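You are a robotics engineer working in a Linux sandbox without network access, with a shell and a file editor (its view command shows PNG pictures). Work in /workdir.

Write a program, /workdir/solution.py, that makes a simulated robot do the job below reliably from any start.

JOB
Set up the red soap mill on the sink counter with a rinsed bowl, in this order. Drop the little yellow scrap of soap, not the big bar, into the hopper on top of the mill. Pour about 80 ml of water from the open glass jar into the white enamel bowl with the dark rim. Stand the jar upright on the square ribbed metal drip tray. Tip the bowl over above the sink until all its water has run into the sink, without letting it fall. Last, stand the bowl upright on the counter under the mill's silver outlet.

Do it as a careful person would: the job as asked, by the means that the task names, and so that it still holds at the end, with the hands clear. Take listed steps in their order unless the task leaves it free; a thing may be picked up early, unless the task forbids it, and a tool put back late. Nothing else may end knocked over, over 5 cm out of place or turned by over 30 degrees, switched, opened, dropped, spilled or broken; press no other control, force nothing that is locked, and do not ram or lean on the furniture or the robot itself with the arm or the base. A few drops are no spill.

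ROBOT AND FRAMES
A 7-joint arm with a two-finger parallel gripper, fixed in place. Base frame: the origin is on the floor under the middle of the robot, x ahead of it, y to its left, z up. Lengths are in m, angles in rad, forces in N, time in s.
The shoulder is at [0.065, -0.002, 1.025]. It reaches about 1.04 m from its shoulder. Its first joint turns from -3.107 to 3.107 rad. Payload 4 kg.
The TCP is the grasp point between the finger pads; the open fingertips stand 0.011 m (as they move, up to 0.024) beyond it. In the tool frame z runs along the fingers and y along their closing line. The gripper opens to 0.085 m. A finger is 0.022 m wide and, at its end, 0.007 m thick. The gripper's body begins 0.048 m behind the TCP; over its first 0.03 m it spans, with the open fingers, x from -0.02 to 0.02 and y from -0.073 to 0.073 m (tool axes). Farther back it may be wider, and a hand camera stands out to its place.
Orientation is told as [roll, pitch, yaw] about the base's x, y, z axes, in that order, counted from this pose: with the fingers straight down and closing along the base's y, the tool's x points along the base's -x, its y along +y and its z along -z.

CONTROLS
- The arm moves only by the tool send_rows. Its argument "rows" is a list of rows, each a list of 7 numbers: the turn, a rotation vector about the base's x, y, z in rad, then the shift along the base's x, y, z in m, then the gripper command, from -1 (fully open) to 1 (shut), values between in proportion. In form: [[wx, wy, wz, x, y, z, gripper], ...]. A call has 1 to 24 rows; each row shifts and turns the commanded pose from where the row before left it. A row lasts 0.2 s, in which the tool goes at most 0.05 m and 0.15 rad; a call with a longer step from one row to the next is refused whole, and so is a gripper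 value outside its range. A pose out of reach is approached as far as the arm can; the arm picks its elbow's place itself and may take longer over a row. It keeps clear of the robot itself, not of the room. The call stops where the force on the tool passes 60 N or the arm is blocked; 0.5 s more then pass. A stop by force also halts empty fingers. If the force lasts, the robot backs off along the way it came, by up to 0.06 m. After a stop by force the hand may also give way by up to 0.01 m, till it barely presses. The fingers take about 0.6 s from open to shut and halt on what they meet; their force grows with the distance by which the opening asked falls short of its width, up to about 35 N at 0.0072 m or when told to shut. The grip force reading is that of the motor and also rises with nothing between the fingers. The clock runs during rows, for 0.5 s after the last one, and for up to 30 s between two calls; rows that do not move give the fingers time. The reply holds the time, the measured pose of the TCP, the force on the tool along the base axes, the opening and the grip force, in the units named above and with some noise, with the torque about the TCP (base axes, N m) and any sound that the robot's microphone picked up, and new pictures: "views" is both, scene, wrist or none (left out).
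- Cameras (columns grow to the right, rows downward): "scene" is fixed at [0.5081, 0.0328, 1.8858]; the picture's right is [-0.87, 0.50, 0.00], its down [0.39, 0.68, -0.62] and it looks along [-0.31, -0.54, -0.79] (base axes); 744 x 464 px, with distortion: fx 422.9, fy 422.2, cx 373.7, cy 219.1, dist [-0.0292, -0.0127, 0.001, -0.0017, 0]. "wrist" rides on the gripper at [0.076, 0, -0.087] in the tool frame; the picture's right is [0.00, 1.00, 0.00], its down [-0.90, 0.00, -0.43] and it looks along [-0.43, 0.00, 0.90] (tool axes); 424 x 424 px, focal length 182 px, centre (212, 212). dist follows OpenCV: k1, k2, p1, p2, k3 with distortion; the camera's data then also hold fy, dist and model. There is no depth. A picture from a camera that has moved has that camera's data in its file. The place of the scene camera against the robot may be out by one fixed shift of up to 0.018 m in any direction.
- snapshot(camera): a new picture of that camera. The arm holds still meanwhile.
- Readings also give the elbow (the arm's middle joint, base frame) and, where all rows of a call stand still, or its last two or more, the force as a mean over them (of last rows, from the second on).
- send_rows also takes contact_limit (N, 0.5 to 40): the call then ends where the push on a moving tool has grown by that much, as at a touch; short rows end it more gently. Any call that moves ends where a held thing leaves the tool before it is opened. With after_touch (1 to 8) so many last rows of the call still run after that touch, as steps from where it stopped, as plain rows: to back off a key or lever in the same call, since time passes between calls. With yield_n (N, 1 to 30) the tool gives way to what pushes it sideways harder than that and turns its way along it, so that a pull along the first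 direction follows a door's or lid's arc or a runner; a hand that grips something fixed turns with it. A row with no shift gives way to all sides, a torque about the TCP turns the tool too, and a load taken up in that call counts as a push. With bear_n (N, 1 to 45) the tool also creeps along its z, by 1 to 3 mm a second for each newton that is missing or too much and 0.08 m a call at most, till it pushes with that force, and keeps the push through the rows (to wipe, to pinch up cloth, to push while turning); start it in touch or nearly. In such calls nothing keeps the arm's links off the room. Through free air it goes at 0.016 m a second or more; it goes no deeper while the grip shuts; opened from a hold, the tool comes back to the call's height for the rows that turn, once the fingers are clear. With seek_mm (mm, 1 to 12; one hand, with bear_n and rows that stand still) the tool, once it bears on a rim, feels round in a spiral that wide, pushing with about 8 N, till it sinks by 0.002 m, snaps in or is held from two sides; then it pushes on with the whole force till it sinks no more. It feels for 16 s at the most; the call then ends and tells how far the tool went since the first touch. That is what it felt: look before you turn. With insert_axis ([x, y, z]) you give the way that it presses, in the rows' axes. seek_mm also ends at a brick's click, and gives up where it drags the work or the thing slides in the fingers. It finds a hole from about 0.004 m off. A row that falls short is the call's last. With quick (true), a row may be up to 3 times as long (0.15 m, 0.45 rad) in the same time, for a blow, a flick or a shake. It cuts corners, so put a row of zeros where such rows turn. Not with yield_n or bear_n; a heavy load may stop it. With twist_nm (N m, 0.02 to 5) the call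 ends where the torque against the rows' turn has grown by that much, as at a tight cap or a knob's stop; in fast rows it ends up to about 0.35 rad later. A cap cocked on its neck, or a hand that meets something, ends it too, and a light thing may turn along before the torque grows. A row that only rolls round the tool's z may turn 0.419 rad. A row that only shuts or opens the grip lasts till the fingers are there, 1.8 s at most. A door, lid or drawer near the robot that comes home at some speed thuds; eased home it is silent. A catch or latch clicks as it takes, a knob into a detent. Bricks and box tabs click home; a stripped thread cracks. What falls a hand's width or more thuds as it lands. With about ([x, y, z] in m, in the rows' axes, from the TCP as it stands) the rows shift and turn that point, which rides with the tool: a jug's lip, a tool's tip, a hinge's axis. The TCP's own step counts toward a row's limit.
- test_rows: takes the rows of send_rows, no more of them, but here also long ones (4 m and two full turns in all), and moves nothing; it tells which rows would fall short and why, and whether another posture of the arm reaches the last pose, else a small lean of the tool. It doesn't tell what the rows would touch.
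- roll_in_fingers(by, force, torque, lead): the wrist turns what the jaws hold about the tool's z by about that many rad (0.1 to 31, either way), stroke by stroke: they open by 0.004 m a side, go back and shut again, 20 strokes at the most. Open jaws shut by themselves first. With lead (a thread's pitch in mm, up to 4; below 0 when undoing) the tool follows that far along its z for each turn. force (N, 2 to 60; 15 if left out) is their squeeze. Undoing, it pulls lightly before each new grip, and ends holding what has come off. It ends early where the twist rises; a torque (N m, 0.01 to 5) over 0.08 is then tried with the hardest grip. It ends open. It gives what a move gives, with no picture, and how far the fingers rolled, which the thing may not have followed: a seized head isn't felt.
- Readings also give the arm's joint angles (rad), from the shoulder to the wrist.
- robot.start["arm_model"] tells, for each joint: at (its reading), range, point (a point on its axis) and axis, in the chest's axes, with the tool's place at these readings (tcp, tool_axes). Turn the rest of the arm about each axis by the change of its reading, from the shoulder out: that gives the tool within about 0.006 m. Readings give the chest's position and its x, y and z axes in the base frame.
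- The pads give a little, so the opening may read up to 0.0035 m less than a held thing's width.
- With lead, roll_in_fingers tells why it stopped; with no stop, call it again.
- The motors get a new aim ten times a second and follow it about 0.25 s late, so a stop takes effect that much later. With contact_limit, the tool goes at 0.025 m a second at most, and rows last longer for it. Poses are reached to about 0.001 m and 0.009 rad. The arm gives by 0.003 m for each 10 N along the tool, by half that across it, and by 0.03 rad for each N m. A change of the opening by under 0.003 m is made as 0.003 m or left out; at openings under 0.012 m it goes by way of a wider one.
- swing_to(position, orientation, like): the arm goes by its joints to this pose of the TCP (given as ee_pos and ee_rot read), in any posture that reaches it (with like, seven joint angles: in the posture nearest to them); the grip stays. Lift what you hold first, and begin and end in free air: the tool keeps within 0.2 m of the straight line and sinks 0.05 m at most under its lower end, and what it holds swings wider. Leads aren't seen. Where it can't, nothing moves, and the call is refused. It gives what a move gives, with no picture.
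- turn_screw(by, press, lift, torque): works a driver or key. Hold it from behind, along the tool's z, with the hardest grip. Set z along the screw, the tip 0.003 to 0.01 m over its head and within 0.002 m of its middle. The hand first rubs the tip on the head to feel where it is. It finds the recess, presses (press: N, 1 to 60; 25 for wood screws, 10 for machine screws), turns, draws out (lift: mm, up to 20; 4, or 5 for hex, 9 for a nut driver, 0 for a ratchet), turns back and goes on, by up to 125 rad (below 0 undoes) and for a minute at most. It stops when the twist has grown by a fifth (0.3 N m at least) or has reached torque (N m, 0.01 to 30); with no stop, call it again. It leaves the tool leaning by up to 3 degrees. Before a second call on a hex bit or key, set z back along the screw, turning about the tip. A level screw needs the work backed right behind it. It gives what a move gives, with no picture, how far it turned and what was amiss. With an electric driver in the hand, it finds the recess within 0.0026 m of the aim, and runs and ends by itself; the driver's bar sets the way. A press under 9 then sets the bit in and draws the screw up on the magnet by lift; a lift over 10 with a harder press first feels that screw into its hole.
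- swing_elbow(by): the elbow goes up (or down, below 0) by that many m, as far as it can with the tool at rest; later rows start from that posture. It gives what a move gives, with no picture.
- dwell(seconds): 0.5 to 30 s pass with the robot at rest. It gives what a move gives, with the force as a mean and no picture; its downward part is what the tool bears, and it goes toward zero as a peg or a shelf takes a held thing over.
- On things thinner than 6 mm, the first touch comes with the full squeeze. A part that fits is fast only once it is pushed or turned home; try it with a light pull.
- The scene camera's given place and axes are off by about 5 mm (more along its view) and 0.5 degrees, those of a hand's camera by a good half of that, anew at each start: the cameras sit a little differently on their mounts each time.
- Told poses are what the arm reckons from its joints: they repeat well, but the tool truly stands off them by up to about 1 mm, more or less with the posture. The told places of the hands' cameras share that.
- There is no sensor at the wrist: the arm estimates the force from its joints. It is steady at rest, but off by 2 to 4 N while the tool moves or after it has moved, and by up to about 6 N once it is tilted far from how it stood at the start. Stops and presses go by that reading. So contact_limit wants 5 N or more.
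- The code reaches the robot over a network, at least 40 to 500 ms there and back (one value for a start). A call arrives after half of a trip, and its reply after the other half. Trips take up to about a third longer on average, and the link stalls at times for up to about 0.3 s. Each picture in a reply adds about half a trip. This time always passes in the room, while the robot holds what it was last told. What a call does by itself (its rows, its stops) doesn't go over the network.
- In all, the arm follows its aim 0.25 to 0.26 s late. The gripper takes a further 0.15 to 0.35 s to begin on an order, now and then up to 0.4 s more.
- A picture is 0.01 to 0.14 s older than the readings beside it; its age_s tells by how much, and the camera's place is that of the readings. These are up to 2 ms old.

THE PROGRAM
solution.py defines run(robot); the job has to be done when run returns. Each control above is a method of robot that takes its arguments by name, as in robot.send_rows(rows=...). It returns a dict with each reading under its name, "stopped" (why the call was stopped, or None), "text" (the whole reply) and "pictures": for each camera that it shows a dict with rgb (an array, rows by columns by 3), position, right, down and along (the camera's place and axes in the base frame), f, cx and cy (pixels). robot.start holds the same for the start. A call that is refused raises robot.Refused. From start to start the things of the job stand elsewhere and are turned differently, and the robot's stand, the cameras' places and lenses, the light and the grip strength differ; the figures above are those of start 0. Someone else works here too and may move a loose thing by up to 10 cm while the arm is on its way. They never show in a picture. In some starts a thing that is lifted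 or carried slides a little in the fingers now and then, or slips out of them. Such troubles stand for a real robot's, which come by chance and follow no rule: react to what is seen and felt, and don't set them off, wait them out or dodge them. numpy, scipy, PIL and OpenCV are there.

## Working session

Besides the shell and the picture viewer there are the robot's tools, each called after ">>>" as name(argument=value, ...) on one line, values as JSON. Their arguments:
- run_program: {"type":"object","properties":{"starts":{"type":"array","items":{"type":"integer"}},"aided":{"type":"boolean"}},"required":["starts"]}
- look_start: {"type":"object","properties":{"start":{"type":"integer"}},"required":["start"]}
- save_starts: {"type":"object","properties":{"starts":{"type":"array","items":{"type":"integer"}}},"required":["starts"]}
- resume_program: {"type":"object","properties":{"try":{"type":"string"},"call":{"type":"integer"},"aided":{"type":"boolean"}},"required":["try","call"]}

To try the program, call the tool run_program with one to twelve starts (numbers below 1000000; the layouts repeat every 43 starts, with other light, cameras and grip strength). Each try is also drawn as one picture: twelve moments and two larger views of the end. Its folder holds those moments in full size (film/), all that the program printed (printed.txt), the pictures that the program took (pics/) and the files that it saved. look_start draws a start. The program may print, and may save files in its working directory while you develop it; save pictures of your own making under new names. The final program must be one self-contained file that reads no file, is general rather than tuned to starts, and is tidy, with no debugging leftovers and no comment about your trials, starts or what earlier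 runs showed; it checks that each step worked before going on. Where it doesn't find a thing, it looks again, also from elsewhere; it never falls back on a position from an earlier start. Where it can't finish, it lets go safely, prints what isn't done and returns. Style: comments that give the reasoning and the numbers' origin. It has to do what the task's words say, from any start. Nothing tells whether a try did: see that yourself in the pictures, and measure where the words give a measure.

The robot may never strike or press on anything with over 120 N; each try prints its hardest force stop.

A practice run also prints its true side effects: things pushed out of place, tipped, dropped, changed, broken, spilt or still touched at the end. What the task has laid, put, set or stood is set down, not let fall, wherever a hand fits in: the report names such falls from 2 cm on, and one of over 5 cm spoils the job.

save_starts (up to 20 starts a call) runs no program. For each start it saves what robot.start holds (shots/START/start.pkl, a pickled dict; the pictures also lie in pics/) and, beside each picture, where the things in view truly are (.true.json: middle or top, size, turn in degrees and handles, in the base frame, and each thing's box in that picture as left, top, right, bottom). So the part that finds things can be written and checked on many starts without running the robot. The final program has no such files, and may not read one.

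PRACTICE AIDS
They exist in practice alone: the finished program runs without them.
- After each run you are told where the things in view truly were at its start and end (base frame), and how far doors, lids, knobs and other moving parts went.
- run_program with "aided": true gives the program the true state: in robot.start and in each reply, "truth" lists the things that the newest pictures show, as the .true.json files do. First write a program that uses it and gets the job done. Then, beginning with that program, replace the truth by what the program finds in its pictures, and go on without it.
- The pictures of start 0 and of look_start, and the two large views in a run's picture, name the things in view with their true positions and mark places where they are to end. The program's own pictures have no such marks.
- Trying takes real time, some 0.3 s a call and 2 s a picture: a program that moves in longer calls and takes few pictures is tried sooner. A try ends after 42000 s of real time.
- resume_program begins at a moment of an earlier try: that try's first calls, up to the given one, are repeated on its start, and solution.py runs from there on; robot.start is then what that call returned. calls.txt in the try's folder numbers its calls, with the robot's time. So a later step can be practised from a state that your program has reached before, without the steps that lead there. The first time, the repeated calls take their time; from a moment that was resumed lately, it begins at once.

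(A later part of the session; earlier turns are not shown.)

```bash
cd /workdir && cat parts/a_head.py parts/b_model.py
```

```text
"""Set up the soap mill with a rinsed bowl.

The steps: soap scrap into the hopper, about 80 ml from the jar into the bowl, jar onto the drip
tray, bowl emptied over the sink, bowl under the mill's outlet.

Things are found by matching their known shapes against the pictures. Every move is first played
through on a model of the arm among the things found, for many ways of gripping and carrying at
once, and the way with the most room is taken. All poses are in the base frame, in m and rad.
"""
import cv2
import numpy as np
from scipy.ndimage import gaussian_filter1d
from scipy.spatial.transform import Rotation, Slerp

# Sizes of the things, measured in calibrated close-up pictures. Heights count from a thing's foot.
COUNTER_Z = 0.91
SOAP_SIZE = np.array([0.040, 0.026, 0.012])
JAR_R, JAR_H = 0.032, 0.173
JAR_RING_R, JAR_RING_H = 0.0252, 0.16       # the tan thread ring under the mouth
JAR_LIP_R = 0.026
WATER_R = 0.027                             # the water's surface in the jar
BOWL_R, BOWL_H, BOWL_FOOT_R = 0.060, 0.060, 0.042   # BOWL_R, BOWL_H: middle of the dark rim
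BOWL_FLARE = np.radians(17)                 # the wall's lean
TRAY_HALF, TRAY_H, TRAY_FLOOR = 0.085, 0.012, 0.004
HOPPER_HALF = np.array([0.029, 0.022])      # the opening; its long side lies along the drum
HOPPER_Z = 1.128
OUTLET_X = -0.088                           # just before the outlet's mouth, from the hopper
MILL_AT = np.array([0.72, 0.15, 0])         # the hopper in the room's frame (see room_solids)

# The hand (from the robot's description).
OPEN = 0.085
TOOL_DOWN = np.diag([-1.0, 1.0, -1.0])      # the tool's axes at orientation [0, 0, 0]
CAMERA_AT = np.array([0.076, 0.0, -0.087])
CAMERA_DIP = np.arcsin(0.43)                # it looks this much toward the fingers

UP = np.array([0.0, 0.0, 1.0])


class Failed(Exception):
    """A step can't be done."""


class Cramped(Failed):
    """There is no grip on a thing where it stands."""


# ---------------------------------------------------------------------------------- geometry
# All of these work on single values and on arrays of them.

def vec(x, y, z):
    return np.stack(np.broadcast_arrays(x, y, z), -1).astype(float)


def norm(v):
    return np.linalg.norm(v, axis=-1)


def heading(angle):
    return vec(np.cos(angle), np.sin(angle), 0)


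def bearing(v):
    return np.arctan2(v[..., 1], v[..., 0])


def wrap(angle):
    return (angle + np.pi) % (2 * np.pi) - np.pi


def turn(rotvec):
    rotvec = np.asarray(rotvec, float)
    return Rotation.from_rotvec(rotvec.reshape(-1, 3)).as_matrix().reshape(rotvec.shape + (3,))


def yawed(angle):
    return turn(vec(0, 0, angle))


def inverse(R):
    return np.swapaxes(R, -1, -2)


def apply(R, v):
    return (R @ np.asarray(v, float)[..., None])[..., 0]


def turn_between(R0, R1):
    return Rotation.from_matrix(R1 @ inverse(R0)).as_rotvec()


def pointing(azimuth, pitch):
    """Tool axes for fingers that point along azimuth, pitch below the level, camera on top."""
    return yawed(azimuth) @ turn(vec(0, np.pi / 2 + pitch, 0)) @ yawed(np.pi)


def circle(radius, z, count):
    return radius * heading(np.linspace(0, 2 * np.pi, count, endpoint=False)) + z * UP


def grid(*axes):
    return np.stack(np.meshgrid(*axes, indexing='ij'), -1).reshape(-1, len(axes))


def to_world(place, points):
    """Points of a thing that stands at place = (x, y, yaw); their z stays as it is."""
    return np.asarray(points, float) @ inverse(yawed(place[2])) + vec(place[0], place[1], 0)


def to_local(place, points):
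    return (np.asarray(points, float) - vec(place[0], place[1], 0)) @ yawed(place[2])


def foot(place):
    return vec(place[..., 0], place[..., 1], COUNTER_Z)


def fingertip(width):
    """How far the tips stand beyond the TCP. The fingers swing on 57 mm links: 11 mm when open,
    24 mm when shut."""
    return np.sqrt(0.057 ** 2 - (width / 2 - 0.0053) ** 2) - 0.0321


# ---------------------------------------------------------------------------------- the arm

class Arm:
    """Kinematics from robot.start['arm_model'], for many postures at once."""

    def __init__(self, start):
        model = start['arm_model']
        self.low, self.high = np.array(model['range']).T
        self.at = np.array(model['at'])
        self.axes = np.array(model['axis']) / norm(model['axis'])[:, None]
        self.points = np.array(model['point']) + start['chest position']
        self.tcp = np.array(model['tcp']) + start['chest position']
        self.tool = Rotation.from_matrix(np.array(model['tool_axes']).T).as_matrix()
        self.cross = np.cross(np.eye(3), self.axes[:, None])
        # With all joints at 0 the arm stands straight up; postures() starts from there.
        tcp, tool, points, axes = (a[0] for a in self.forward(np.zeros((1, 7))))
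        self.shoulder = vec(points[0, 0], points[0, 1], points[1, 2])
        self.upper, self.fore, self.hand = np.diff([*points[[1, 3, 5], 2], tcp[2]])
        self.signs, self.tool_upright = np.sign(axes[:, 1] + axes[:, 2]), tool

    def forward(self, q):
        """The TCP, the tool's axes, and each joint's point and axis."""
        R, shift = np.tile(np.eye(3), (len(q), 1, 1)), np.zeros((len(q), 3))
        points, axes = [], []
        for i, K in enumerate(self.cross):
            points.append(R @ self.points[i] + shift)
            axes.append(R @ self.axes[i])
            angle = (q[:, i] - self.at[i])[:, None, None]
            R = R @ (np.eye(3) + np.sin(angle) * K + (1 - np.cos(angle)) * (K @ K))
            shift = points[-1] - R @ self.points[i]
        return R @ self.tcp + shift, R @ self.tool, np.stack(points, 1), np.stack(axes, 1)

    def track(self, q, p, R, rounds=2):
        """Go to a nearby pose with the least joint motion, which is how the arm follows rows."""
        for _ in range(rounds):
            tcp, tool, points, axes = self.forward(q)
            error = np.hstack([p - tcp, 0.5 * np.cross(tool, R, axis=1).sum(2)])
            Jt = np.concatenate([np.cross(axes, tcp[:, None] - points), axes], 2)
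            step = apply(Jt, np.linalg.solve(inverse(Jt) @ Jt + 1e-4 * np.eye(6),
                                             error[..., None])[..., 0])
            q = q + np.clip(step, -0.5, 0.5)
        return q

    def postures(self, p, R, swivel, flip):
        """Joint angles for poses, with the elbow swung by swivel from straight up and the wrist
        bent either way (flip). Solved as if shoulder and wrist were balls, then refined."""
        reach = p - self.hand * R[:, :, 2] - self.shoulder
        length = np.clip(norm(reach), 0.15, self.upper + self.fore - 1e-3)
        elbow = np.arccos((length ** 2 - self.upper ** 2 - self.fore ** 2)
                          / (2 * self.upper * self.fore))
        lean = np.arccos(reach[:, 2] / norm(reach)) - np.arctan2(
            self.fore * np.sin(elbow), self.upper + self.fore * np.cos(elbow))
        upper = (turn(reach * (swivel / norm(reach))[:, None])
                 @ yawed(bearing(reach)) @ turn(vec(0, lean, 0)))
        wrist = inverse(upper @ turn(vec(0, elbow, 0))) @ R @ self.tool_upright.T

        def zyz(M, side):
            return vec(np.arctan2(side * M[:, 1, 2], side * M[:, 0, 2]),
                       side * np.arccos(np.clip(M[:, 2, 2], -1, 1)),
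                       np.arctan2(side * M[:, 2, 1], -side * M[:, 2, 0]))

        # Of the shoulder's two solutions, the one that leaves joint 3 nearer its middle.
        shoulder = zyz(upper, np.where(upper[:, 2, 0] <= 0, 1, -1))
        q = np.hstack([shoulder, elbow[:, None], zyz(wrist, flip)]) * self.signs
        return self.track(q, p, R, rounds=4)

    def apart(self, postures, q):
        """How far the elbow, the wrist or the hand's far parts stand from where they do at q."""
        p, R, points, _ = self.forward(np.vstack([postures, q]))
        marks = np.concatenate([points[:, 3:], p[:, None] + 0.2 * inverse(R)], 1)
        return norm(marks[:-1] - marks[-1]).max(1)

    def balls(self, q, width):
        """Balls (x, y, z, radius) that cover the arm and the hand, to tell where they hide things."""
        (p,), (R,), (points,), _ = self.forward(q[None])
        hand, chain = hand_balls(width), [points[0], *points[[1, 3, 5]]]
        links = np.vstack([np.linspace(a, b, 9) for a, b in zip(chain, chain[1:])])
        return np.vstack([np.c_[p + hand[:, :3] @ R.T, hand[:, 3]], np.c_[links, np.full(len(links), 0.075)]])

    def limit_room(self, q):
        """Room to the joints' ends. Joints 1, 3, 5 and 7 count half: they run fastest when the
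        arm strays from the plan. A nearly straight elbow counts as an end."""
        room = np.minimum(q - self.low, self.high - q) * [0.5, 1, 0.5, 1, 0.5, 1, 0.5]
        return np.minimum(room.min(1), q[:, 3] - 0.3)


def hand_balls(width):
    """Balls (x, y, z, radius; tool frame) that cover the hand, fitted to side views of it. The
    first PAD_BALLS are the finger pads."""
    half, tip = width / 2, fingertip(width)
    finger = [(0.006, half + 0.004, tip - 0.005, 0.0055), (-0.006, half + 0.004, tip - 0.005, 0.0055),
              (0.004, half + 0.006, tip - 0.018, 0.008), (-0.004, half + 0.006, tip - 0.018, 0.008),
              (0, half + 0.009, tip - 0.032, 0.013),
              (0.007, half + 0.017, tip - 0.047, 0.015), (-0.007, half + 0.017, tip - 0.047, 0.015),
              (0, 0.036 + 0.5 * half, tip - 0.07, 0.018),               # outer links
              (0, 0.05 + 0.18 * half, tip - 0.092, 0.018),
              (0, 0.016, -0.072, 0.025),                                # palm
              (-0.048, 0.01, -0.11, 0.026),                             # plug on the back
              (0.075, 0.033, -0.153, 0.022)]                            # sensor bar on the wrist
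    middle = [(0.081, 0, -0.099, 0.031), (0.07, 0, -0.145, 0.028),      # camera, sensor bar
              (0, 0, -0.095, 0.042), (0, 0, -0.13, 0.047), (0, 0, -0.17, 0.048),
              (0, 0, -0.21, 0.046), (0, 0, -0.25, 0.05)]
    return np.array([(x, side * y, z, r) for x, y, z, r in finger for side in (1, -1)] + middle)


PAD_BALLS = 10
# Balls along the arm: share of the way from elbow to wrist (below 0: back to the shoulder), radius.
LINK_BALLS = np.array([(-0.5, 0.065), (-0.25, 0.065), (0, 0.08), (0.25, 0.062), (0.5, 0.055),
                       (0.75, 0.058), (1, 0.072)])
# Balls that fill the things when they are carried, from their foot.
LOAD_BALLS = {
    'soap': np.array([(x, y, 0.006, 0.0065) for x in (-0.014, 0, 0.014) for y in (-0.007, 0.007)]),
    'jar': np.array([(0, 0, z, JAR_R + 0.001) for z in (0.033, 0.06, 0.087, 0.114, 0.141)]
                    + [(*p, 0.011) for p in circle(0.022, 0.011, 6)]
                    + [(*p, 0.009) for p in circle(0.021, JAR_H - 0.008, 8)]),
    'bowl': np.array([(*p, 0.011) for p in circle(BOWL_R - 0.006, BOWL_H - 0.007, 16)]
                     + [(*p, 0.018) for p in circle(BOWL_FOOT_R - 0.012, 0.018, 8)]),
}


# ---------------------------------------------------------------------------------- the room

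class Solid:
    """A box (three half sizes) or a cylinder (radius, half length) to keep clear of."""

    def __init__(self, name, centre, axes, half):
        self.name = name
        self.centre, self.axes, self.half = (np.float32(a) for a in (centre, axes, half))
        self.span = np.abs(axes) @ (half if len(half) == 3 else [half[0], *half])

    def distance(self, points):
        local = np.abs((points - self.centre) @ self.axes)
        if len(self.half) == 2:
            local = np.stack([np.hypot(local[..., 0], local[..., 1]), local[..., 2]], -1)
        beyond = local - self.half
        return norm(np.maximum(beyond, 0)) + np.minimum(beyond.max(-1), 0)


def box(name, place, x, y, z):
    low, high = np.array([x, y, z]).T
    return Solid(name, to_world(place, (low + high) / 2), yawed(place[2]), (high - low) / 2)


def rod(name, place, a, b, radius):
    a, b = to_world(place, [a, b])
    axes = np.linalg.svd([b - a])[2][::-1].T
    return Solid(name, (a + b) / 2, axes, [radius, norm(b - a) / 2])


def stand_solids():
    """The robot's own camera mast and pedestal, in the base frame."""
    base = (0, 0, 0)
    return [rod('mast', base, (-0.06, 0.165, 0.7), (-0.06, 0.165, 1.6), 0.04),
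            box('mast', base, (-0.09, 0.06), (0.11, 0.23), (1.5, 1.65)),
            rod('pedestal', base, (0.06, 0, 0.7), (0.06, 0, 1.09), 0.07)]


def room_solids(room):
    """What is built in round the sink. The room's frame starts on the counter's front edge
    before the middle of the sink, with x to the right and y toward the wall."""
    arch = [(0, 0.55, 0.9), (0, 0.55, 1.18), (0, 0.51, 1.245), (0, 0.445, 1.262), (0, 0.385, 1.24),
            (0, 0.352, 1.185), (0, 0.35, 1.11)]
    return [box('counter', room, (-2, 2), (-0.005, 1), (0, COUNTER_Z)),
            box('drawers', room, (-2, 2), (-0.05, 1), (0, 0.85)),
            box('wall', room, (-2, 2), (0.61, 1), (0, 3)),
            box('cupboard', room, (-2, 2), (0.22, 1), (1.6, 3)),
            box('ledge', room, (-0.3, 0.6), (0.48, 1), (0, 0.95)),          # soap bar, plug
            box('kettle', room, (-2, -0.3), (0.04, 1), (0, 1.15)),
            box('cup', room, (0.895, 2), (0.04, 1), (0, 0.99)),
            box('washer', room, (1.1, 2), (-0.1, 1), (0, 1.25)),
            box('dispensers', room, (0.655, 1.0), (0.405, 1), (1.09, 1.36)),
            rod('filter', room, (0.48, 0.57, 1.175), (0.48, 0.57, 1.6), 0.055),
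            rod('spout', room, (0.48, 0.383, 1.143), (0.48, 0.383, 1.205), 0.009),
            rod('spout', room, (0.48, 0.38, 1.197), (0.48, 0.53, 1.197), 0.011),
            box('spout', room, (0.465, 0.545), (0.435, 0.465), (1.195, 1.24)),
            box('tap', room, (-0.03, 0.085), (0.52, 0.6), (0, 1.07))
            ] + [rod('tap', room, a, b, 0.018) for a, b in zip(arch, arch[1:])]


def thing_solids(name, place):
    z = COUNTER_Z
    if name == 'unseen':    # where the things not yet found may stand; place is the room's
        return [box(name, place, (0.25, 1.0), (0.02, 0.6), (z, z + JAR_H + 0.005))]
    if name == 'mill':
        return [rod(name, place, (-0.093, 0, 1.054), (0.055, 0, 1.054), 0.038),     # outlet, drum
                box(name, place, (-0.032, 0.032), (-0.025, 0.025), (1.06, HOPPER_Z)),
                rod(name, place, (0.024, 0, z), (0.012, 0, 1.03), 0.022),           # column
                rod(name, place, (0.022, 0, z), (0.022, 0, z + 0.012), 0.05),       # foot
                box(name, place, (0.05, 0.072), (-0.012, 0.012), (0.968, 1.068)),   # crank
                rod(name, place, (0.06, 0, 0.98), (0.132, 0, 0.98), 0.011)]
    if name == 'pusher':
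        return [box(name, place, (-0.027, 0.027), (-0.02, 0.02), (z, z + 0.028)),
                rod(name, place, (0, 0, z), (0, 0, z + 0.083), 0.014)]
    if name == 'tray':
        return [box(name, place, (-TRAY_HALF, TRAY_HALF), (-TRAY_HALF, TRAY_HALF), (z, z + TRAY_H))]
    if name == 'soap':
        return [box(name, place, (-0.02, 0.02), (-0.013, 0.013), (z, z + SOAP_SIZE[2]))]
    if name == 'jar':
        return [rod(name, place, (0, 0, z), (0, 0, z + JAR_H), JAR_R)]
    return [rod(name, place, (0, 0, z), (0, 0, z + 0.03), 0.052),                   # bowl
            rod(name, place, (0, 0, z + 0.03), (0, 0, z + BOWL_H + 0.002), BOWL_R + 0.002)]


class Space:
    """Tells how much room the robot has, with a given opening and load, among the solids."""

    ENOUGH = 0.035      # more room than this earns nothing
    LEAST = 0.003       # less is refused: things are placed to about 2 mm, and the balls are roomy

    def __init__(self, arm, places, width=OPEN, load=None, without=None, rest='counter'):
        """without: the thing that the fingers go for or leave; rest: what the load may touch."""
        self.arm, self.hand, self.load, self.rest = arm, hand_balls(width), load, rest
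        self.reaching = (load or without) == 'soap'     # the pads then go down to the counter
        self.solids = stand_solids()
        for name, place in places.items():
            if name not in (load, without):
                self.solids += room_solids(place) if name == 'room' else thing_solids(name, place)

    def room(self, points, p, R, hold_p=None, hold_R=None):
        """points: of the joints; hold_p, hold_R: the load's foot and axes in the tool frame."""
        shoulder, elbow, wrist = points[:, 1, None], points[:, 3, None], points[:, 5, None]
        share = LINK_BALLS[:, :1]
        centres = [p[:, None] + self.hand[:, :3] @ inverse(R),
                   elbow + np.abs(share) * np.where(share < 0, shoulder - elbow, wrist - elbow)]
        radii = [self.hand[:, 3], LINK_BALLS[:, 1]]
        if self.load:
            balls = LOAD_BALLS[self.load]
            centres.append((p + apply(R, hold_p))[:, None] + balls[:, :3] @ inverse(R @ hold_R))
            radii.append(balls[:, 3])
        centres, radii = np.float32(np.concatenate(centres, 1)), np.float32(np.concatenate(radii))
        index = np.arange(len(radii))
        is_load = index >= len(self.hand) + len(LINK_BALLS)
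        is_link = (index >= len(self.hand)) & ~is_load
        reach = radii[:, None] + self.ENOUGH
        low, high = centres.min(0) - reach, centres.max(0) + reach
        room = np.full(len(p), self.ENOUGH)
        for solid in self.solids:
            near = ((high > solid.centre - solid.span) & (low < solid.centre + solid.span)).all(1)
            if solid.name == 'counter' and self.reaching:
                near &= index >= PAD_BALLS
            if solid.name in ('counter', self.rest):
                near &= ~is_load
            if solid.name == 'pedestal':
                near[len(self.hand)] = False
            if near.any():
                room = np.minimum(room, (solid.distance(centres[:, near]) - radii[near]).min(1))
        # The hand and its load against the upper arm.
        along = np.float32((elbow - shoulder) / self.arm.upper)
        offset = centres[:, ~is_link] - np.float32(shoulder)
        offset -= along * np.clip((offset * along).sum(-1, keepdims=True), 0, self.arm.upper)
        return np.minimum(room, (norm(offset) - radii[~is_link]).min(1) - 0.08)

    def judge(self, q, hold_p=None, hold_R=None):
        """For postures: their poses, how near they come to anything and to a joint's end (each
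        from 0 for far to 1), and whether they are allowed."""
        p, R, points, _ = self.arm.forward(q)
        room, limit = self.room(points, p, R, hold_p, hold_R), self.arm.limit_room(q)
        return (p, R, (1 - room / self.ENOUGH) ** 2, np.maximum(1 - limit / 0.45, 0) ** 2,
                (room > self.LEAST) & (limit > 0.09))
```

```bash
cd /workdir && cat parts/c_plan.py parts/f_motion.py
```

```text
# ---------------------------------------------------------------------------------- planning

LIFT = 0.025        # things are carried this high where they can: clear of the tray's rim
# Ways to carry, best first: height of the load's foot, bend to the left, draw back at the start.
CARRY_WAYS = [(LIFT, 0, 0), (LIFT, 0.09, 0), (LIFT, -0.09, 0), (0.085, 0, 0), (LIFT, 0, 0.08),
              (0.085, 0, 0.08), (0.085, 0.12, 0), (0.085, -0.12, 0), (0.235, 0, 0), (0.235, 0, 0.08)]


class Ways:
    """Many candidate ways at once: each attribute is an array with one entry a way.

    q, p, R: the joints and the tool's pose where the way has got to; cost: the lower the better;
    route_p, route_R: the poses that it has passed; hold_p, hold_R: the load in the tool frame.
    """

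    def __init__(self, **arrays):
        self.__dict__.update(arrays)

    def __len__(self):
        return len(self.cost)

    def __getitem__(self, which):
        return Ways(**{name: a[which] for name, a in vars(self).items()})

    @staticmethod
    def one(**values):
        return Ways(cost=np.zeros(1), **{name: np.array([v]) for name, v in values.items()})

    def keep(self, allowed):
        if not allowed.any():
            raise Failed('there is no clear way for the arm')
        return self[allowed]

    def fork(self, **options):
        """Every way with every mix of the options."""
        mixes = grid(*options.values())
        ways = self[np.repeat(np.arange(len(self)), len(mixes))]
        for name, column in zip(options, mixes.T):
            setattr(ways, name, np.tile(column, len(self)))
        return ways

    def best(self, count, each=None):
        """The cheapest; with each, only the cheapest of those that are alike in these values."""
        order = np.argsort(self.cost)
        if each is not None:
            order = order[np.sort(np.unique(np.round(each, 3)[order], axis=0, return_index=True)[1])]
        return self[order[:count]]

    def holds(self):
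        return getattr(self, 'hold_p', None), getattr(self, 'hold_R', None)

    def tool_for(self, foot_p, axes):
        """The tool's pose that puts the load's foot and axes there."""
        R = axes @ inverse(self.hold_R)
        return foot_p - apply(R, self.hold_p), R

    def load_pose(self):
        return self.p + apply(self.R, self.hold_p), self.R @ self.hold_R

    def begin_route(self):
        self.route_p, self.route_R = self.p[:, None], self.R[:, None]
        return self

    def posed(self, space, p, R, swivels=(0, -25, 25, -50, 50, -75, 75)):
        """Start at these poses, in all postures that are clear there."""
        self.p, self.R = p, R
        ways = self.fork(swivel=np.radians(swivels), flip=[1, -1])
        ways.q = space.arm.postures(ways.p, ways.R, ways.swivel, ways.flip)
        p, _, near, strain, allowed = space.judge(ways.q, *ways.holds())
        ways.cost = ways.cost + near + strain + 0.1 * ways.swivel ** 2
        ways.first_q = ways.q
        return ways.keep(allowed & (norm(p - ways.p) < 0.001)).begin_route()

    def straight(self, space, p, R=None, stride=0.02):
        """Go on in a straight line, as rows would. Ways that don't get through are dropped."""
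        R = self.R if R is None else R
        ways = self[:]
        ways.route_p = np.concatenate([self.route_p, p[:, None]], 1)
        ways.route_R = np.concatenate([self.route_R, R[:, None]], 1)
        ways.shift, ways.spin, ways.p, ways.R = p - self.p, turn_between(self.R, R), p, R
        # A turn swings the hand's far parts about 0.2 m out.
        ways.steps = np.ceil(np.maximum(norm(ways.shift), 0.2 * norm(ways.spin)) / stride - 1e-6)
        ways.worst = np.zeros(len(ways))
        q, cost, allowed = ways.q.copy(), ways.cost.copy(), np.ones(len(ways), bool)
        for step in range(1, int(ways.steps.max()) + 1):
            i = np.flatnonzero(allowed & (ways.steps >= step))
            if not len(i):
                break
            left = 1 - step / ways.steps[i, None]
            goal = p[i] - left * ways.shift[i]
            next_q = space.arm.track(q[i], goal, turn(-left * ways.spin[i]) @ R[i])
            got, _, near, strain, clear = space.judge(
                next_q, *(h if h is None else h[i] for h in ways.holds()))
            # Joints that race mean a pose near a singular one, where the arm leaves the plan.
            race = np.abs(next_q - q[i]).max(1) * 0.02 / stride
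            allowed[i] = clear & (race < 0.45) & (norm(got - goal) < 0.002)
            ways.worst[i] = np.maximum(ways.worst[i], near + strain + 4 * race ** 2)
            cost[i] += stride * (0.5 + 2 * near + 2 * race)
            q[i] = next_q
        ways.q, ways.cost = q, cost + ways.worst
        return ways.keep(allowed)

    def carried(self, space, goal_p, goal_R):
        """Carry the load upright to these poses: low and straight where that can be done, else
        round or over what is between, if need be after drawing it out of a tight place."""
        self.goal_p, self.goal_R = goal_p, goal_R
        self.origin = np.arange(len(self))
        found, todo = [], self
        for height, aside, back in CARRY_WAYS:
            try:
                found.append(todo.carried_by(space, height, aside, back))
            except Failed:
                continue
            # Those that got through without a squeeze need no other way.
            easy = found[-1].cost - self.cost[found[-1].origin] < 2.5
            todo = todo[~np.isin(todo.origin, found[-1].origin[easy])]
            if not len(todo):
                break
        if not found:
            raise Failed('there is no clear way to carry the ' + space.load)
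        ways = Ways(**{name: np.concatenate([getattr(w, name) for w in found])
                       for name in vars(found[0])})
        return ways.best(len(ways), each=ways.origin[:, None])

    def carried_by(self, space, height, aside, back):
        ways = self[:]
        ways.cost = ways.cost + 5 * height + 3 * abs(aside) + 3 * back
        clear = COUNTER_Z + LIFT - apply(ways.R, ways.hold_p)[:, 2]
        ways.level = np.maximum(clear + height - LIFT, np.minimum(ways.p[:, 2], ways.goal_p[:, 2]))
        drawn = ways.p - back * ways.R[:, :, 2] * [1, 1, 0]
        ways = ways.straight(space, drawn, stride=0.012)
        ways = ways.straight(space, vec(*ways.p.T[:2], ways.level))
        middle = (ways.p + ways.goal_p) / 2 + aside * heading(bearing(ways.goal_p - ways.p) + np.pi / 2)
        ways = ways.straight(space, vec(*middle.T[:2], ways.level),
                             turn(turn_between(ways.R, ways.goal_R) / 2) @ ways.R)
        ways = ways.straight(space, vec(*ways.goal_p.T[:2], ways.level), ways.goal_R)
        return ways.straight(space, ways.goal_p)

    def reachable(self, space, p, R):
        """Those ways for whose poses p, R there is a clear posture, with the cost of the best."""
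        trial = self[:]
        trial.origin, trial.cost = np.arange(len(self)), np.zeros(len(self))
        trial = trial.posed(space, p, R, swivels=(0, -45, 45))
        trial = trial.best(len(trial), each=trial.origin[:, None])
        ways = self[trial.origin]
        ways.outlook = trial.cost
        return ways

    def promising(self, count, each):
        """The count ways with the least cost and outlook; at most a few of those alike in each."""
        order = np.argsort(self.cost + self.outlook)
        kind = np.unique(np.round(each, 3)[order], axis=0, return_inverse=True)[1].ravel()
        by_kind = np.argsort(kind, kind='stable')
        rank = np.empty(len(kind), int)
        rank[by_kind] = np.arange(len(kind)) - np.searchsorted(kind[by_kind], kind[by_kind])
        return self[order[np.argsort(rank, kind='stable')[:count]]]


def swing_cost(space, starts, ends, hold):
    """The cost of going straight by the joints from starts to ends; infinite if not clear."""
    def room_at(q):
        p, R, points, _ = space.arm.forward(q)
        return space.room(points, p, R, *hold)

    steps = np.ceil(np.abs(ends - starts).max(1) / 0.04).clip(1)
    cost, worst = np.abs(ends - starts).max(1), np.zeros(len(ends))
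    least = np.minimum(room_at(starts) - 0.004, space.LEAST)
    for step in range(1, int(steps.max()) + 1):
        i = np.flatnonzero(np.isfinite(cost) & (steps >= step))
        if not len(i):
            break
        room = room_at(starts[i] + (ends - starts)[i] * step / steps[i, None])
        # Near its ends a swing may be as tight as they are; between, it needs 2 cm.
        needed = np.minimum(least[i] + 0.003 * step, space.LEAST + 0.003 * (steps[i] - step))
        cost[i[room < np.minimum(needed, 0.02)]] = np.inf
        worst[i] = np.maximum(worst[i], 1 - room / space.ENOUGH)
    return cost + worst


def plan_swing(space, start, end, hold, rng, direct):
    """Postures that lead from start to end by the joints. If that can't be done directly, a tree of
    clear swings is grown from either end, through random postures, till the two meet."""
    if direct and np.isfinite(swing_cost(space, start[None], end[None], hold)[0]):
        return [end]
    trees = [[(0, [start])], [(0, [end])]]      # for each branch: its cost and its postures
    for _ in range(7):
        tips = [np.array([branch[-1] for _, branch in tree]) for tree in trees]
        a, b = (rng.choice(postures, 500) for postures in tips)
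        vias = (a + (b - a) * rng.uniform(-0.2, 1.2, (500, 1)).clip(0, 1)
                + rng.normal(0, 1, (500, 7)) * rng.uniform(0.2, 0.6, (500, 1)))
        p, _, near, _, allowed = space.judge(vias, *hold)
        vias = vias[allowed & (near == 0) & (p[:, 2] > COUNTER_Z + 0.05)]
        if not len(vias):
            continue
        grown = []
        for side, tree in enumerate(trees):
            # The joints near the shoulder move the arm the most.
            nearest = norm((vias[:, None] - tips[side]) * [3, 3, 2, 2, 1, 1, 0.5]).argmin(1)
            ends = (vias, tips[1][nearest]) if side else (tips[0][nearest], vias)
            grown.append([(tree[i][0] + cost, tree[i][1] + [via])
                          for i, via, cost in zip(nearest, vias, swing_cost(space, *ends, hold))])
            tree += [branch for branch in grown[-1] if np.isfinite(branch[0])]
        there, back = min(zip(*grown), key=lambda pair: pair[0][0] + pair[1][0])
        if np.isfinite(there[0] + back[0]):
            return tightened(space, there[1] + back[1][-2::-1], hold, rng)[1:]
    return None


def tightened(space, path, hold, rng):
    """Draw each inner posture toward its neighbours' middle, as far as the swings stay clear."""
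    for i in 2 * list(range(1, len(path) - 1)):
        before, after = np.tile(path[i - 1], (80, 1)), np.tile(path[i + 1], (80, 1))
        shares = np.vstack([np.zeros(7), rng.uniform(-0.3, 1.6, (79, 7)).clip(0, 1)])
        tries = path[i] + shares * ((before + after) / 2 - path[i])
        cost = swing_cost(space, before, tries, hold) + swing_cost(space, tries, after, hold)
        cost[space.judge(tries, *hold)[2] > 0] = np.inf
        path[i] = tries[np.argmin(cost + 0.3 * (norm(tries - before) + norm(tries - after)))]
    return path


def swing_legs(arm, start, end):
    """swing_to wants the tool near the straight line between its ends, and not much below them.
    Legs this short leave it no reason to take another way than the one that was checked."""
    p = arm.forward(np.linspace(start, end, 13))[0]
    stray = norm(p - np.linspace(p[0], p[-1], 13)).max()
    if stray < 0.05 and p[:, 2].min() > min(p[0, 2], p[-1, 2]) - 0.02 and np.abs(end - start).max() < 1.6:
        return [end]
    middle = (start + end) / 2
    return swing_legs(arm, start, middle) + swing_legs(arm, middle, end)


# ---------------------------------------------------------------------------------- moving

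ROW_TIME = 0.2


def eased(count):
    """Count shares of a way, the last one whole, with a soft start and end."""
    return (1 - np.cos(np.linspace(0, np.pi, count + 1)[1:])) / 2


class Motion:
    """Sends moves to the robot and keeps its last readings."""

    def __init__(self, robot):
        self.robot, self.arm = robot, Arm(robot.start)
        self.rng = np.random.default_rng(0)
        self.grip = -1.0
        self.note(robot.start)

    def note(self, reply):
        self.q, self.p = np.array(reply['joint angles']), np.array(reply['ee_pos'])
        self.R = Rotation.from_euler('xyz', reply['ee_rot']).as_matrix() @ TOOL_DOWN
        self.width = reply['width']
        return reply.get('stopped')

    def send(self, rows, **options):
        """Tells why the robot stopped early, or None."""
        rows = np.c_[rows, np.full(len(rows), self.grip)]
        for first in range(0, len(rows), 24):
            stopped = self.note(self.robot.send_rows(rows=rows[first:first + 24].tolist(), **options))
            if stopped:
                return stopped
        return None

    def through(self, ps, Rs, **options):
        """Through these poses, a row for each."""
        ps, Rs = np.vstack([self.p, ps]), np.concatenate([[self.R], Rs])
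        stopped = self.send(np.c_[turn_between(Rs[:-1], Rs[1:]), np.diff(ps, axis=0)], **options)
        if not stopped and (norm(self.p - ps[-1]) > 0.008 or norm(turn_between(self.R, Rs[-1])) > 0.06):
            return 'the arm fell short'
        return stopped

    def glide(self, ps, Rs, speed=0.16, spin=0.55, **options):
        """Through these poses, starting and ending softly so that water doesn't slosh."""
        ps, Rs = np.vstack([self.p, ps]), np.concatenate([[self.R], np.reshape(Rs, (-1, 3, 3))])
        spans = np.maximum(norm(np.diff(ps, axis=0)) / speed, norm(turn_between(Rs[:-1], Rs[1:])) / spin)
        times = np.r_[0, np.cumsum(spans + 1e-6)]
        at = times[-1] * eased(int(times[-1] * np.pi / 2 / ROW_TIME) + 2)
        return self.through(np.stack([np.interp(at, times, column) for column in ps.T], 1),
                            Slerp(times, Rotation.from_matrix(Rs))(at).as_matrix(), **options)

    def go(self, ps, Rs, **options):
        stopped = self.glide(ps, Rs, **options)
        if stopped:
            raise Failed(f'a move was stopped ({stopped})')

    def follow(self, ps, Rs, **options):
        """Along a route, with a halt at each corner so that none is cut."""
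        for p, R in zip(ps, Rs):
            if norm(p - self.p) > 0.0015 or norm(turn_between(self.R, R)) > 0.012:
                self.go(p, R, **options)

    def swing(self, space, end, hold):
        """By the joints to a posture. Tells whether there was a clear way."""
        direct = True
        for _ in range(4):
            vias = plan_swing(space, self.q, end, hold, self.rng, direct)
            if vias is None:
                break
            try:
                for q in (q for via in vias for q in swing_legs(self.arm, self.q, via)):
                    self.swing_leg(q)
                    # Where two joints lie in line, the robot shares out their turn in its own way.
                    # The rest of the swing has then to be checked anew.
                    if np.abs(self.q - q).max() > 0.2:
                        break
            except self.robot.Refused:
                direct = False
            if self.arm.apart(end, self.q)[0] < 0.025:
                return True
        return False

    def swing_leg(self, q):
        (p,), (R,), _, _ = self.arm.forward(q[None])
        angles = Rotation.from_matrix(R @ TOOL_DOWN).as_euler('xyz')
        stopped = self.note(self.robot.swing_to(position=p.tolist(), orientation=angles.tolist(),
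                                                like=q.tolist()))
        if stopped:
            raise Failed(f'a swing was stopped ({stopped})')

    def open_to(self, width):
        self.grip = float(np.clip(1 - 2 * width / OPEN, -1, 1))
        self.send(np.zeros((4, 6)))

    def wait(self, seconds):
        self.note(self.robot.dwell(seconds=seconds))
```

```bash
cd /workdir && cat parts/d_steps.py
```

```text
# ---------------------------------------------------------------------------------- the steps' ways

EVERY_15 = np.radians(np.arange(0, 360, 15))
EVERY_20 = np.radians(np.arange(0, 360, 20))
BOWL_OPENING = 0.04     # 18 mm of play on either side of the wall
HELD_WIDTH = {'soap': SOAP_SIZE[1], 'jar': 2 * JAR_R, 'bowl': 0.0065}
RELEASE_WIDTH = {'soap': 0.055, 'jar': OPEN, 'bowl': 0.03}
LOAD_RADIUS = {'soap': 0.03, 'jar': JAR_R, 'bowl': BOWL_R}
# Grips on the jar: the hand's dip in degrees, the height on the jar, the cost. For pouring, the camera
# has to see the water through the band of clear glass between the label and the thread ring. The
# other grips serve only to move the jar.
POURING_GRIPS = [(18, 0.09, 0), (18, 0.1, 0), (14, 0.105, 0.2), (22, 0.088, 0.2), (10, 0.115, 0.5)]
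MOVING_GRIPS = [(18, 0.09, 0), (26, 0.11, 0), (10, 0.07, 0.3), (10, 0.1, 0.3), (45, 0.135, 0.3),
                (65, 0.143, 0.3), (80, 0.143, 0.3), (90, 0.143, 0.3)]
POUR_TILTS = np.radians([0, 20, 40, 55, 66, 78, 92])
TIP_TILTS = np.radians([0, 30, 60, 90, 120])


def lookouts(arm, places, target, earlier):
    """Poses from which the wrist camera sees target clear of the fingers and of what stands
    about, and from another place than the earlier ones."""
    ways = Ways.one().fork(azimuth=EVERY_20, dip=np.radians([50, 65, 80]), far=[0.34, 0.42],
                           roll=[0, -0.6, 0.6])
    sight = pointing(ways.azimuth, ways.dip)[:, :, 2]
    camera = target - ways.far[:, None] * sight
    R = turn(ways.roll[:, None] * sight) @ pointing(ways.azimuth, ways.dip - CAMERA_DIP + 0.2)
    ways.cost = 0.5 * np.abs(ways.roll) + 1.5 * np.cos(ways.dip)
    for other in earlier:
        ways.cost = ways.cost + 4 * np.exp(-(norm(camera - other) / 0.17) ** 2)
    space = Space(arm, places)
    line = target + np.linspace(0.1, 1, 30)[:, None, None] * (camera - target)
    for solid in space.solids:
        if solid.name not in ('unseen', 'counter'):
            ways.cost = ways.cost + 2 * (solid.distance(line).min(0) < 0.005)
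    ways.camera = camera
    return ways.posed(space, camera - R @ CAMERA_AT, R, swivels=(0, -40, 40))


def gripped(ways, place, axes):
    """Note how a thing with these axes at this place lies in the hand at the ways' grips."""
    ways.hold_p = apply(inverse(ways.grip_R), foot(place) - ways.grip_p)
    ways.hold_R = inverse(ways.grip_R) @ axes
    return ways


def stand_off(p, R):
    """Back from a grip along the fingers. Going up from a high grip soon ends the arm's reach."""
    back = np.where((p[..., 2] > COUNTER_Z + 0.13) & (R[..., 2, 2] < -0.85), 0.06, 0.085)
    return p - back[..., None] * R[..., 2]


def lifted(ways, arm, places, name):
    """Go in from the stand-off, and lift. Just off the counter, a thing that stands against another
    is first drawn away from it, and fingers that lie under the mill are drawn out."""
    ways = ways.posed(Space(arm, places, ways.opening[0]), stand_off(ways.grip_p, ways.grip_R), ways.grip_R)
    ways = ways.straight(Space(arm, places, ways.opening[0], without=name), ways.grip_p, stride=0.012)
    space, balls = Space(arm, places, ways.size[0], load=name), LOAD_BALLS[name]
    shifts = np.vstack([np.zeros(3)] + [circle(r, 0, 24) for r in (0.006, 0.012, 0.018, 0.024)])
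    centres = (foot(places[name]) + shifts)[:, None] + balls[:, :3]
    room = np.min([(solid.distance(centres + z * UP) - balls[:, 3]).min(1) for z in (0.005, LIFT)
                   for solid in space.solids if solid.name not in ('counter', 'tray')], 0)
    away = shifts[np.argmax(np.minimum(room, 0.008) - 0.1 * norm(shifts))]
    ways = ways.straight(Space(arm, places, ways.size[0], without=name), ways.p + away + 0.005 * UP)
    ways.origin = np.arange(len(ways))
    ways = ways.fork(back=[0, 0.06], veer=[0, -0.45, 0.45])
    ways = ways[(ways.back > 0) | (ways.veer == 0)]
    ways.cost = ways.cost + 10 * ways.back
    drawn = apply(yawed(ways.veer), ways.back[:, None] * ways.R[:, :, 2] * [1, 1, 0])
    ways = ways.straight(space, ways.p - drawn, stride=0.012)
    ways = ways.straight(Space(arm, places, ways.size[0], load=name, rest='tray'),
                         ways.p + (LIFT - 0.005) * UP, stride=0.012)
    return picked(ways.best(len(ways), each=ways.origin[:, None]))


def picked(ways):
    """Keep the route so far (stand-off, grip, the way out) apart from what is planned after it."""
    ways.pick_p, ways.pick_R = ways.route_p, ways.route_R
    return ways.begin_route()


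def soap_grips(arm, places):
    """Across the scrap's width or, if it lies too close to something for that, its length. The
    hand leans only about its closing line, so that both pads come down equally far."""
    place = places['soap']
    for quarter, opening, skews in ((0, 0.05, [0]), (0, 0.042, [0, -12, 12]), (1, 0.06, [0, -8, 8]),
                                    (0, 0.058, [-20, 20, -30, 30])):
        ways = Ways.one(opening=opening, size=SOAP_SIZE[1 - quarter]).fork(
            half=[0, np.pi], skew=np.radians(skews), pitch=np.radians([90, 75, 60, 45, 35, 105, 120]))
        ways.cost = 0.8 * np.cos(ways.pitch) ** 2 + 3 * np.abs(ways.skew)
        along = place[2] + ways.half + ways.skew
        ways.grip_R = pointing(along + quarter * np.pi / 2, ways.pitch)
        # The pads' lowest corner ends 1.5 mm over the counter, their lower part beside the middle.
        tip, cos, sin = fingertip(ways.size), np.cos(ways.pitch), np.sin(ways.pitch)
        ways.grip_p = foot(place) - apply(ways.grip_R, vec(-0.008 * cos, 0, tip - 0.005))
        ways.grip_p[:, 2] = COUNTER_Z + 0.0015 + tip * sin + 0.011 * np.abs(cos)
        ways = gripped(ways, place, yawed(along))
        try:
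            ways = ways.posed(Space(arm, places, opening), stand_off(ways.grip_p, ways.grip_R), ways.grip_R)
            ways = ways.straight(Space(arm, places, opening, without='soap'), ways.grip_p, stride=0.008)
            return picked(ways.straight(Space(arm, places, ways.size[0], without='soap'), ways.route_p[:, 0]))
        except Failed:
            continue
    raise Failed('there is no clear grip on the soap')


def soap_drags(arm, places):
    """For a scrap that lies too deep under the mill to be gripped: the shut fingertips come down on
    it, at whatever slant gets them there, and draw it over the counter into the open."""
    place, space = places['soap'], Space(arm, places, 0, without='soap')
    ways = Ways.one(opening=0).fork(azimuth=EVERY_15, pitch=np.radians([22, 30, 37, *range(45, 136, 15)]),
                                    lean=np.radians([0, -20, 20, -40, 40]))
    R = turn(ways.lean[:, None] * heading(ways.azimuth)) @ pointing(ways.azimuth, ways.pitch)
    # The tips make a block of 22 by 14 mm; its lowest edge or corner goes on the scrap's middle.
    low = apply(R, vec(*(np.tanh(-20 * R[:, 2, :2]) * [0.011, 0.007]).T, fingertip(0)))
    ways.grip_p, ways.grip_R = foot(place) + (SOAP_SIZE[2] + 0.006) * UP - low, R
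    ways.cost = np.abs(ways.lean)
    ways = ways.posed(Space(arm, places, 0), stand_off(ways.grip_p, R), R, swivels=(0, -40, 40))
    ways = ways.straight(space, ways.grip_p, stride=0.012)
    ways = ways.straight(space, ways.p - 0.006 * UP).best(60).fork(toward=EVERY_20, far=[0.04, 0.07, 0.1])
    shift = ways.far[:, None] * heading(ways.toward)
    path = foot(place) + np.linspace(0.25, 1, 6)[:, None, None] * shift + 0.006 * UP
    things = [solid for solid in space.solids if solid.name not in ('counter', 'drawers')]
    free = np.min([solid.distance(path).min(0) for solid in things], 0) > 0.024
    # The end shall be well on the counter, and far from everything, overhead too.
    x, y, _ = to_local(places['room'], path[-1]).T
    room = np.min([solid.distance(path[-1] + z * UP) for solid in things for z in (0, 0.13)], 0)
    ways.cost = ways.cost - 50 * np.minimum(room, 0.1) + 10 * norm(path[-1] - arm.shoulder)
    ways = ways.keep(free & (x > 0.33) & (y > 0.04))
    ways = ways.straight(space, ways.p + ways.far[:, None] * heading(ways.toward), stride=0.012)
    ways = ways.straight(space, ways.p + 0.01 * UP)
    return picked(ways.straight(space, stand_off(ways.p, ways.R), stride=0.012))


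def soap_drops(ways, arm, places, width):
    """Over the hopper, turned so that the scrap's shadow fits well into the opening."""
    mill = places['mill']
    ways = ways.fork(azimuth=EVERY_15, pitch=np.radians(np.arange(10, 91, 10)))
    R = pointing(mill[2] + ways.azimuth, ways.pitch)
    # The scrap's corners are rounded by about 2 mm.
    corners = grid((-0.018, 0.018), (-0.012, 0.012), (-0.005, 0.005)) @ inverse(R @ ways.hold_R)
    spare = (HOPPER_HALF - np.abs(corners @ yawed(mill[2]))[..., :2].max(1)).min(1)
    middle = apply(R, ways.hold_p + ways.hold_R[:, :, 2] * SOAP_SIZE[2] / 2)
    pad = fingertip(width) * np.sin(ways.pitch) + 0.011 * np.cos(ways.pitch)
    height = np.maximum(pad + 0.008, 0.002 - middle[:, 2] - corners[..., 2].min(1))
    ways.drop_p, ways.drop_R = vec(mill[0] - middle[:, 0], mill[1] - middle[:, 1], HOPPER_Z + height), R
    # Let go end first, it may stay standing on the drum.
    ways.cost = ways.cost + (np.maximum(0.009 - spare, 0) / 0.003) ** 2 + 4 * (R @ ways.hold_R)[:, 2, 0] ** 2
    ways = ways.keep(spare > 0.002)
    space = Space(arm, places, width + 0.02, load='soap', rest='mill')
    ways = ways.posed(space, ways.drop_p + 0.04 * UP, ways.drop_R)
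    return ways.straight(space, ways.drop_p, stride=0.01)


def jar_grips(arm, places, styles=POURING_GRIPS):
    place = places['jar']
    ways = Ways.one(opening=OPEN, size=HELD_WIDTH['jar']).fork(azimuth=EVERY_15, style=range(len(styles)))
    ways.pitch, ways.height, ways.cost = np.array(styles)[ways.style.astype(int)].T
    ways.grip_R = pointing(ways.azimuth, np.radians(ways.pitch))
    ways.grip_p = foot(place) + ways.height[:, None] * UP
    return lifted(gripped(ways, place, yawed(ways.azimuth)), arm, places, 'jar')


def tilted(ways, tilt, lip, lip_r, lip_h):
    """The tool's pose with the load tilted toward ways.toward and its lip's low point at lip."""
    lean = turn(np.reshape(tilt, (-1, 1)) * heading(ways.toward + np.pi / 2))
    return ways.tool_for(lip - apply(lean, lip_r * heading(ways.toward) + lip_h * UP),
                         lean @ yawed(ways.facing))


def pour_pose(ways, bowl, tilt):
    """Upright, the jar hangs beside the bowl. As it tilts its lip comes in and down, to 20 mm short
    of the bowl's middle and about 35 mm over the rim; the stream carries a little forward."""
    short = np.interp(tilt, POUR_TILTS[[0, 2, 3]], [0.085, 0.035, 0.02])
    height = np.interp(tilt, POUR_TILTS, [0.2, 0.19, 0.162, 0.128, 0.106, 0.095, 0.095])
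    lip = foot(bowl) - short * heading(ways.toward) + (height + ways.higher[:, None]) * UP
    return tilted(ways, tilt, lip, JAR_LIP_R, JAR_H)


def pours(ways, arm, places, count):
    """Carry the jar beside the bowl and roll it sideways, so that it lies on a finger."""
    space = Space(arm, places, HELD_WIDTH['jar'], load='jar')
    ways = ways.fork(toward=EVERY_20, side=[1, -1], higher=[0, 0.02])
    ways.facing = ways.toward + ways.side * np.pi / 2
    swing = np.abs(wrap(ways.facing - bearing(ways.load_pose()[1][:, :, 0])))
    ways.cost = ways.cost + 25 * ways.higher + 0.3 * swing
    ways = ways.keep(swing < 2.2)
    for tilt in POUR_TILTS[[0, -1]]:
        ways = ways.reachable(space, *pour_pose(ways, places['bowl'], tilt))
    ways = ways.promising(count, each=np.c_[ways.q, ways.side])
    ways = ways.carried(space, *pour_pose(ways, places['bowl'], 0))
    return there_and_back(ways, space, lambda w, tilt: pour_pose(w, places['bowl'], tilt), POUR_TILTS[1:])


def there_and_back(ways, space, pose_at, tilts):
    """Keep those ways from whose end the load can be tilted; they come back to where they were."""
    trial = ways[:]
    trial.index = np.arange(len(ways))
    for tilt in tilts:
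        trial = trial.straight(space, *pose_at(trial, tilt), stride=0.015)
    ways = ways[trial.index]
    ways.cost = ways.cost + 0.5 * (trial.cost - ways.cost)
    return ways


def set_downs(ways, arm, places, load, count, rest='counter'):
    """Carry the load to over ways.spot, facing ways.facing, lower it, open and draw back."""
    space = Space(arm, places, HELD_WIDTH[load], load=load, rest=rest)
    swing = np.abs(wrap(ways.facing - bearing(ways.load_pose()[1][:, :, 0])))
    ways.cost = ways.cost + 0.2 * swing
    ways = ways.keep(swing < 2.6)
    ways = ways.reachable(space, *ways.tool_for(ways.spot, yawed(ways.facing)))
    ways = ways.promising(count, each=np.c_[ways.q, ways.facing])
    ways = ways.carried(space, *ways.tool_for(ways.spot + (LIFT - 0.005) * UP, yawed(ways.facing)))
    ways = ways.straight(space, ways.p - (LIFT - 0.005) * UP, stride=0.01)
    return ways.straight(Space(arm, places, RELEASE_WIDTH[load], without=load),
                         stand_off(ways.p, ways.R), stride=0.012)


def tray_stands(ways, arm, places, count):
    """As near the tray's middle as the filter's spout above it lets the camera come; 30 mm off
    the middle the foot is still 10 mm inside the rim."""
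    ways = ways.fork(facing=EVERY_15, dx=[0, -0.028, 0.028], dy=[0, -0.028, 0.028])
    ways.spot = to_world(places['tray'], vec(ways.dx, ways.dy, COUNTER_Z + TRAY_FLOOR))
    ways.cost = ways.cost + 20 * np.hypot(ways.dx, ways.dy)
    return set_downs(ways, arm, places, 'jar', count, rest='tray')


def bowl_grips(arm, places):
    """By the wall, one finger inside, the pads along the wall's lean and 27 mm down it: deep
    enough to bear the bowl's lever, and still above the water."""
    place = places['bowl']
    ways = Ways.one(opening=BOWL_OPENING, size=HELD_WIDTH['bowl']).fork(
        at=EVERY_20, camera=[1, -1], pitch=np.radians([90, 70, 110]))
    ways.cost = 5 * np.cos(ways.pitch) ** 2
    wall = yawed(ways.at) @ turn([0, BOWL_FLARE, 0])
    ways.grip_R = wall @ pointing(ways.camera * np.pi / 2, ways.pitch)
    rim = foot(place) + (BOWL_R - 0.001) * heading(ways.at) + BOWL_H * UP
    ways.grip_p = rim - 0.003 * wall[:, :, 2]
    return lifted(gripped(ways, place, yawed(ways.at)), arm, places, 'bowl')


def tip_pose(ways, room, tilt):
    """The bowl turns about the point of its rim that the water leaves by, which sinks a little."""
    height = COUNTER_Z + np.interp(tilt, TIP_TILTS[[0, 2, 3]], [BOWL_H + LIFT, 0.085, 0.05])
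    return tilted(ways, tilt, to_world(room, vec(ways.sink_x, ways.sink_y, height)), BOWL_R, BOWL_H)


def tips(ways, arm, places, count):
    """Carry the bowl over the basin, which spans x = +-0.22 and y = 0.13 to 0.49, and tip it away
    from the fingers so that they stay dry. The lip stays 9 cm or more inside the basin."""
    space = Space(arm, places, HELD_WIDTH['bowl'], load='bowl')
    ways = ways.fork(facing=EVERY_20, sink_x=[0.11, 0.04, -0.1], sink_y=[0.23, 0.28], off=[0, -0.7, 0.7])
    ways.toward = ways.facing + np.pi + ways.off
    swing = np.abs(wrap(ways.facing - bearing(ways.load_pose()[1][:, :, 0])))
    # The water runs on ahead of the lip, and the bowl behind it shall be over the basin too.
    for ahead in (0.06, -BOWL_R):
        x, y, _ = (vec(ways.sink_x, ways.sink_y, 0) + ahead * heading(ways.toward - places['room'][2])).T
        ways.cost = ways.cost + 30 * np.maximum(np.maximum(np.abs(x) - 0.15, 0.2 - y), 0)
    ways.cost = ways.cost + 0.2 * swing + 0.8 * np.abs(ways.off)
    ways = ways.keep(swing < 2.6).best(40 * count)
    for tilt in TIP_TILTS[[0, -1]]:
        ways = ways.reachable(space, *tip_pose(ways, places['room'], tilt))
    ways = ways.promising(count, each=np.c_[ways.q, ways.facing])
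    ways = ways.carried(space, *tip_pose(ways, places['room'], 0))
    return there_and_back(ways, space, lambda w, tilt: tip_pose(w, places['room'], tilt), TIP_TILTS[1:])


def outlet_spot(places):
    return to_world(places['mill'], [OUTLET_X, 0, COUNTER_Z])


def outlet_stands(ways, arm, places, count):
    ways = ways.fork(facing=EVERY_15)
    ways.spot = np.tile(outlet_spot(places), (len(ways), 1))
    return set_downs(ways, arm, places, 'bowl', count)


def varied(ways, count):
    """The best of the ways, as unlike in their grips as they can be."""
    ways.outlook = np.zeros(len(ways))
    return ways.promising(count, each=np.c_[ways.grip_R[:, :, 2], ways.flip])


def jar_ways(arm, places):
    """Grips on the jar from which the pour and the tray can both be reached."""
    ways = pours(varied(jar_grips(arm, places), 60), arm, places, 300)
    return tray_stands(varied(ways, 30), arm, places, 200)


def bowl_ways(arm, places):
    """Grips on the bowl from which the sink and the mill can both be reached."""
    ways = tips(varied(bowl_grips(arm, places), 50), arm, places, 300)
    return outlet_stands(varied(ways, 40), arm, places, 200)


def spot_stands(ways, arm, places, name, spot):
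    ways = ways.fork(facing=EVERY_15)
    ways.spot = np.tile(foot(spot), (len(ways), 1))
    return set_downs(ways, arm, places, name, 150)


def free_spots(arm, places, name, count, near):
    """Spots on the counter beside the sink with much room round them, 8 cm or more apart."""
    spots = to_world(places['room'], grid(np.arange(0.34, 0.86, 0.02), np.arange(0.08, 0.3, 0.02),
                                          [COUNTER_Z + 0.01]))
    solids = [solid for other, place in places.items() if other not in ('room', name)
              for solid in thing_solids(other, place)]
    room = np.min([solid.distance(spots + z * UP) for solid in solids for z in (0, 0.13)], 0)
    merit = np.minimum(room, 0.16) - 0.05 * norm(spots - near)
    merit[room < LOAD_RADIUS[name] + 0.02] = -np.inf
    for _ in range(count):
        if np.isfinite(merit.max()):
            spot = spots[np.argmax(merit)]
            merit[norm(spots - spot) < 0.08] = -np.inf
            yield vec(spot[0], spot[1], 0)


def clearing(arm, places, wanted, names):
    """Which of these things to move, to which spot and by which grips, so that the wanted step
    finds a way."""
    for name in names:
        for spot in free_spots(arm, places, name, 5, foot(places[name])):
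            def ways(arm, places):
                grips = jar_grips(arm, places, MOVING_GRIPS) if name == 'jar' else bowl_grips(arm, places)
                return spot_stands(varied(grips, 30), arm, places, name, spot)
            try:
                ways(arm, places)
                wanted(arm, {**places, name: spot})
                return name, spot, ways
            except Failed:
                continue
    raise Cramped('things stand too close for the hand, and there is no way to make room')
```

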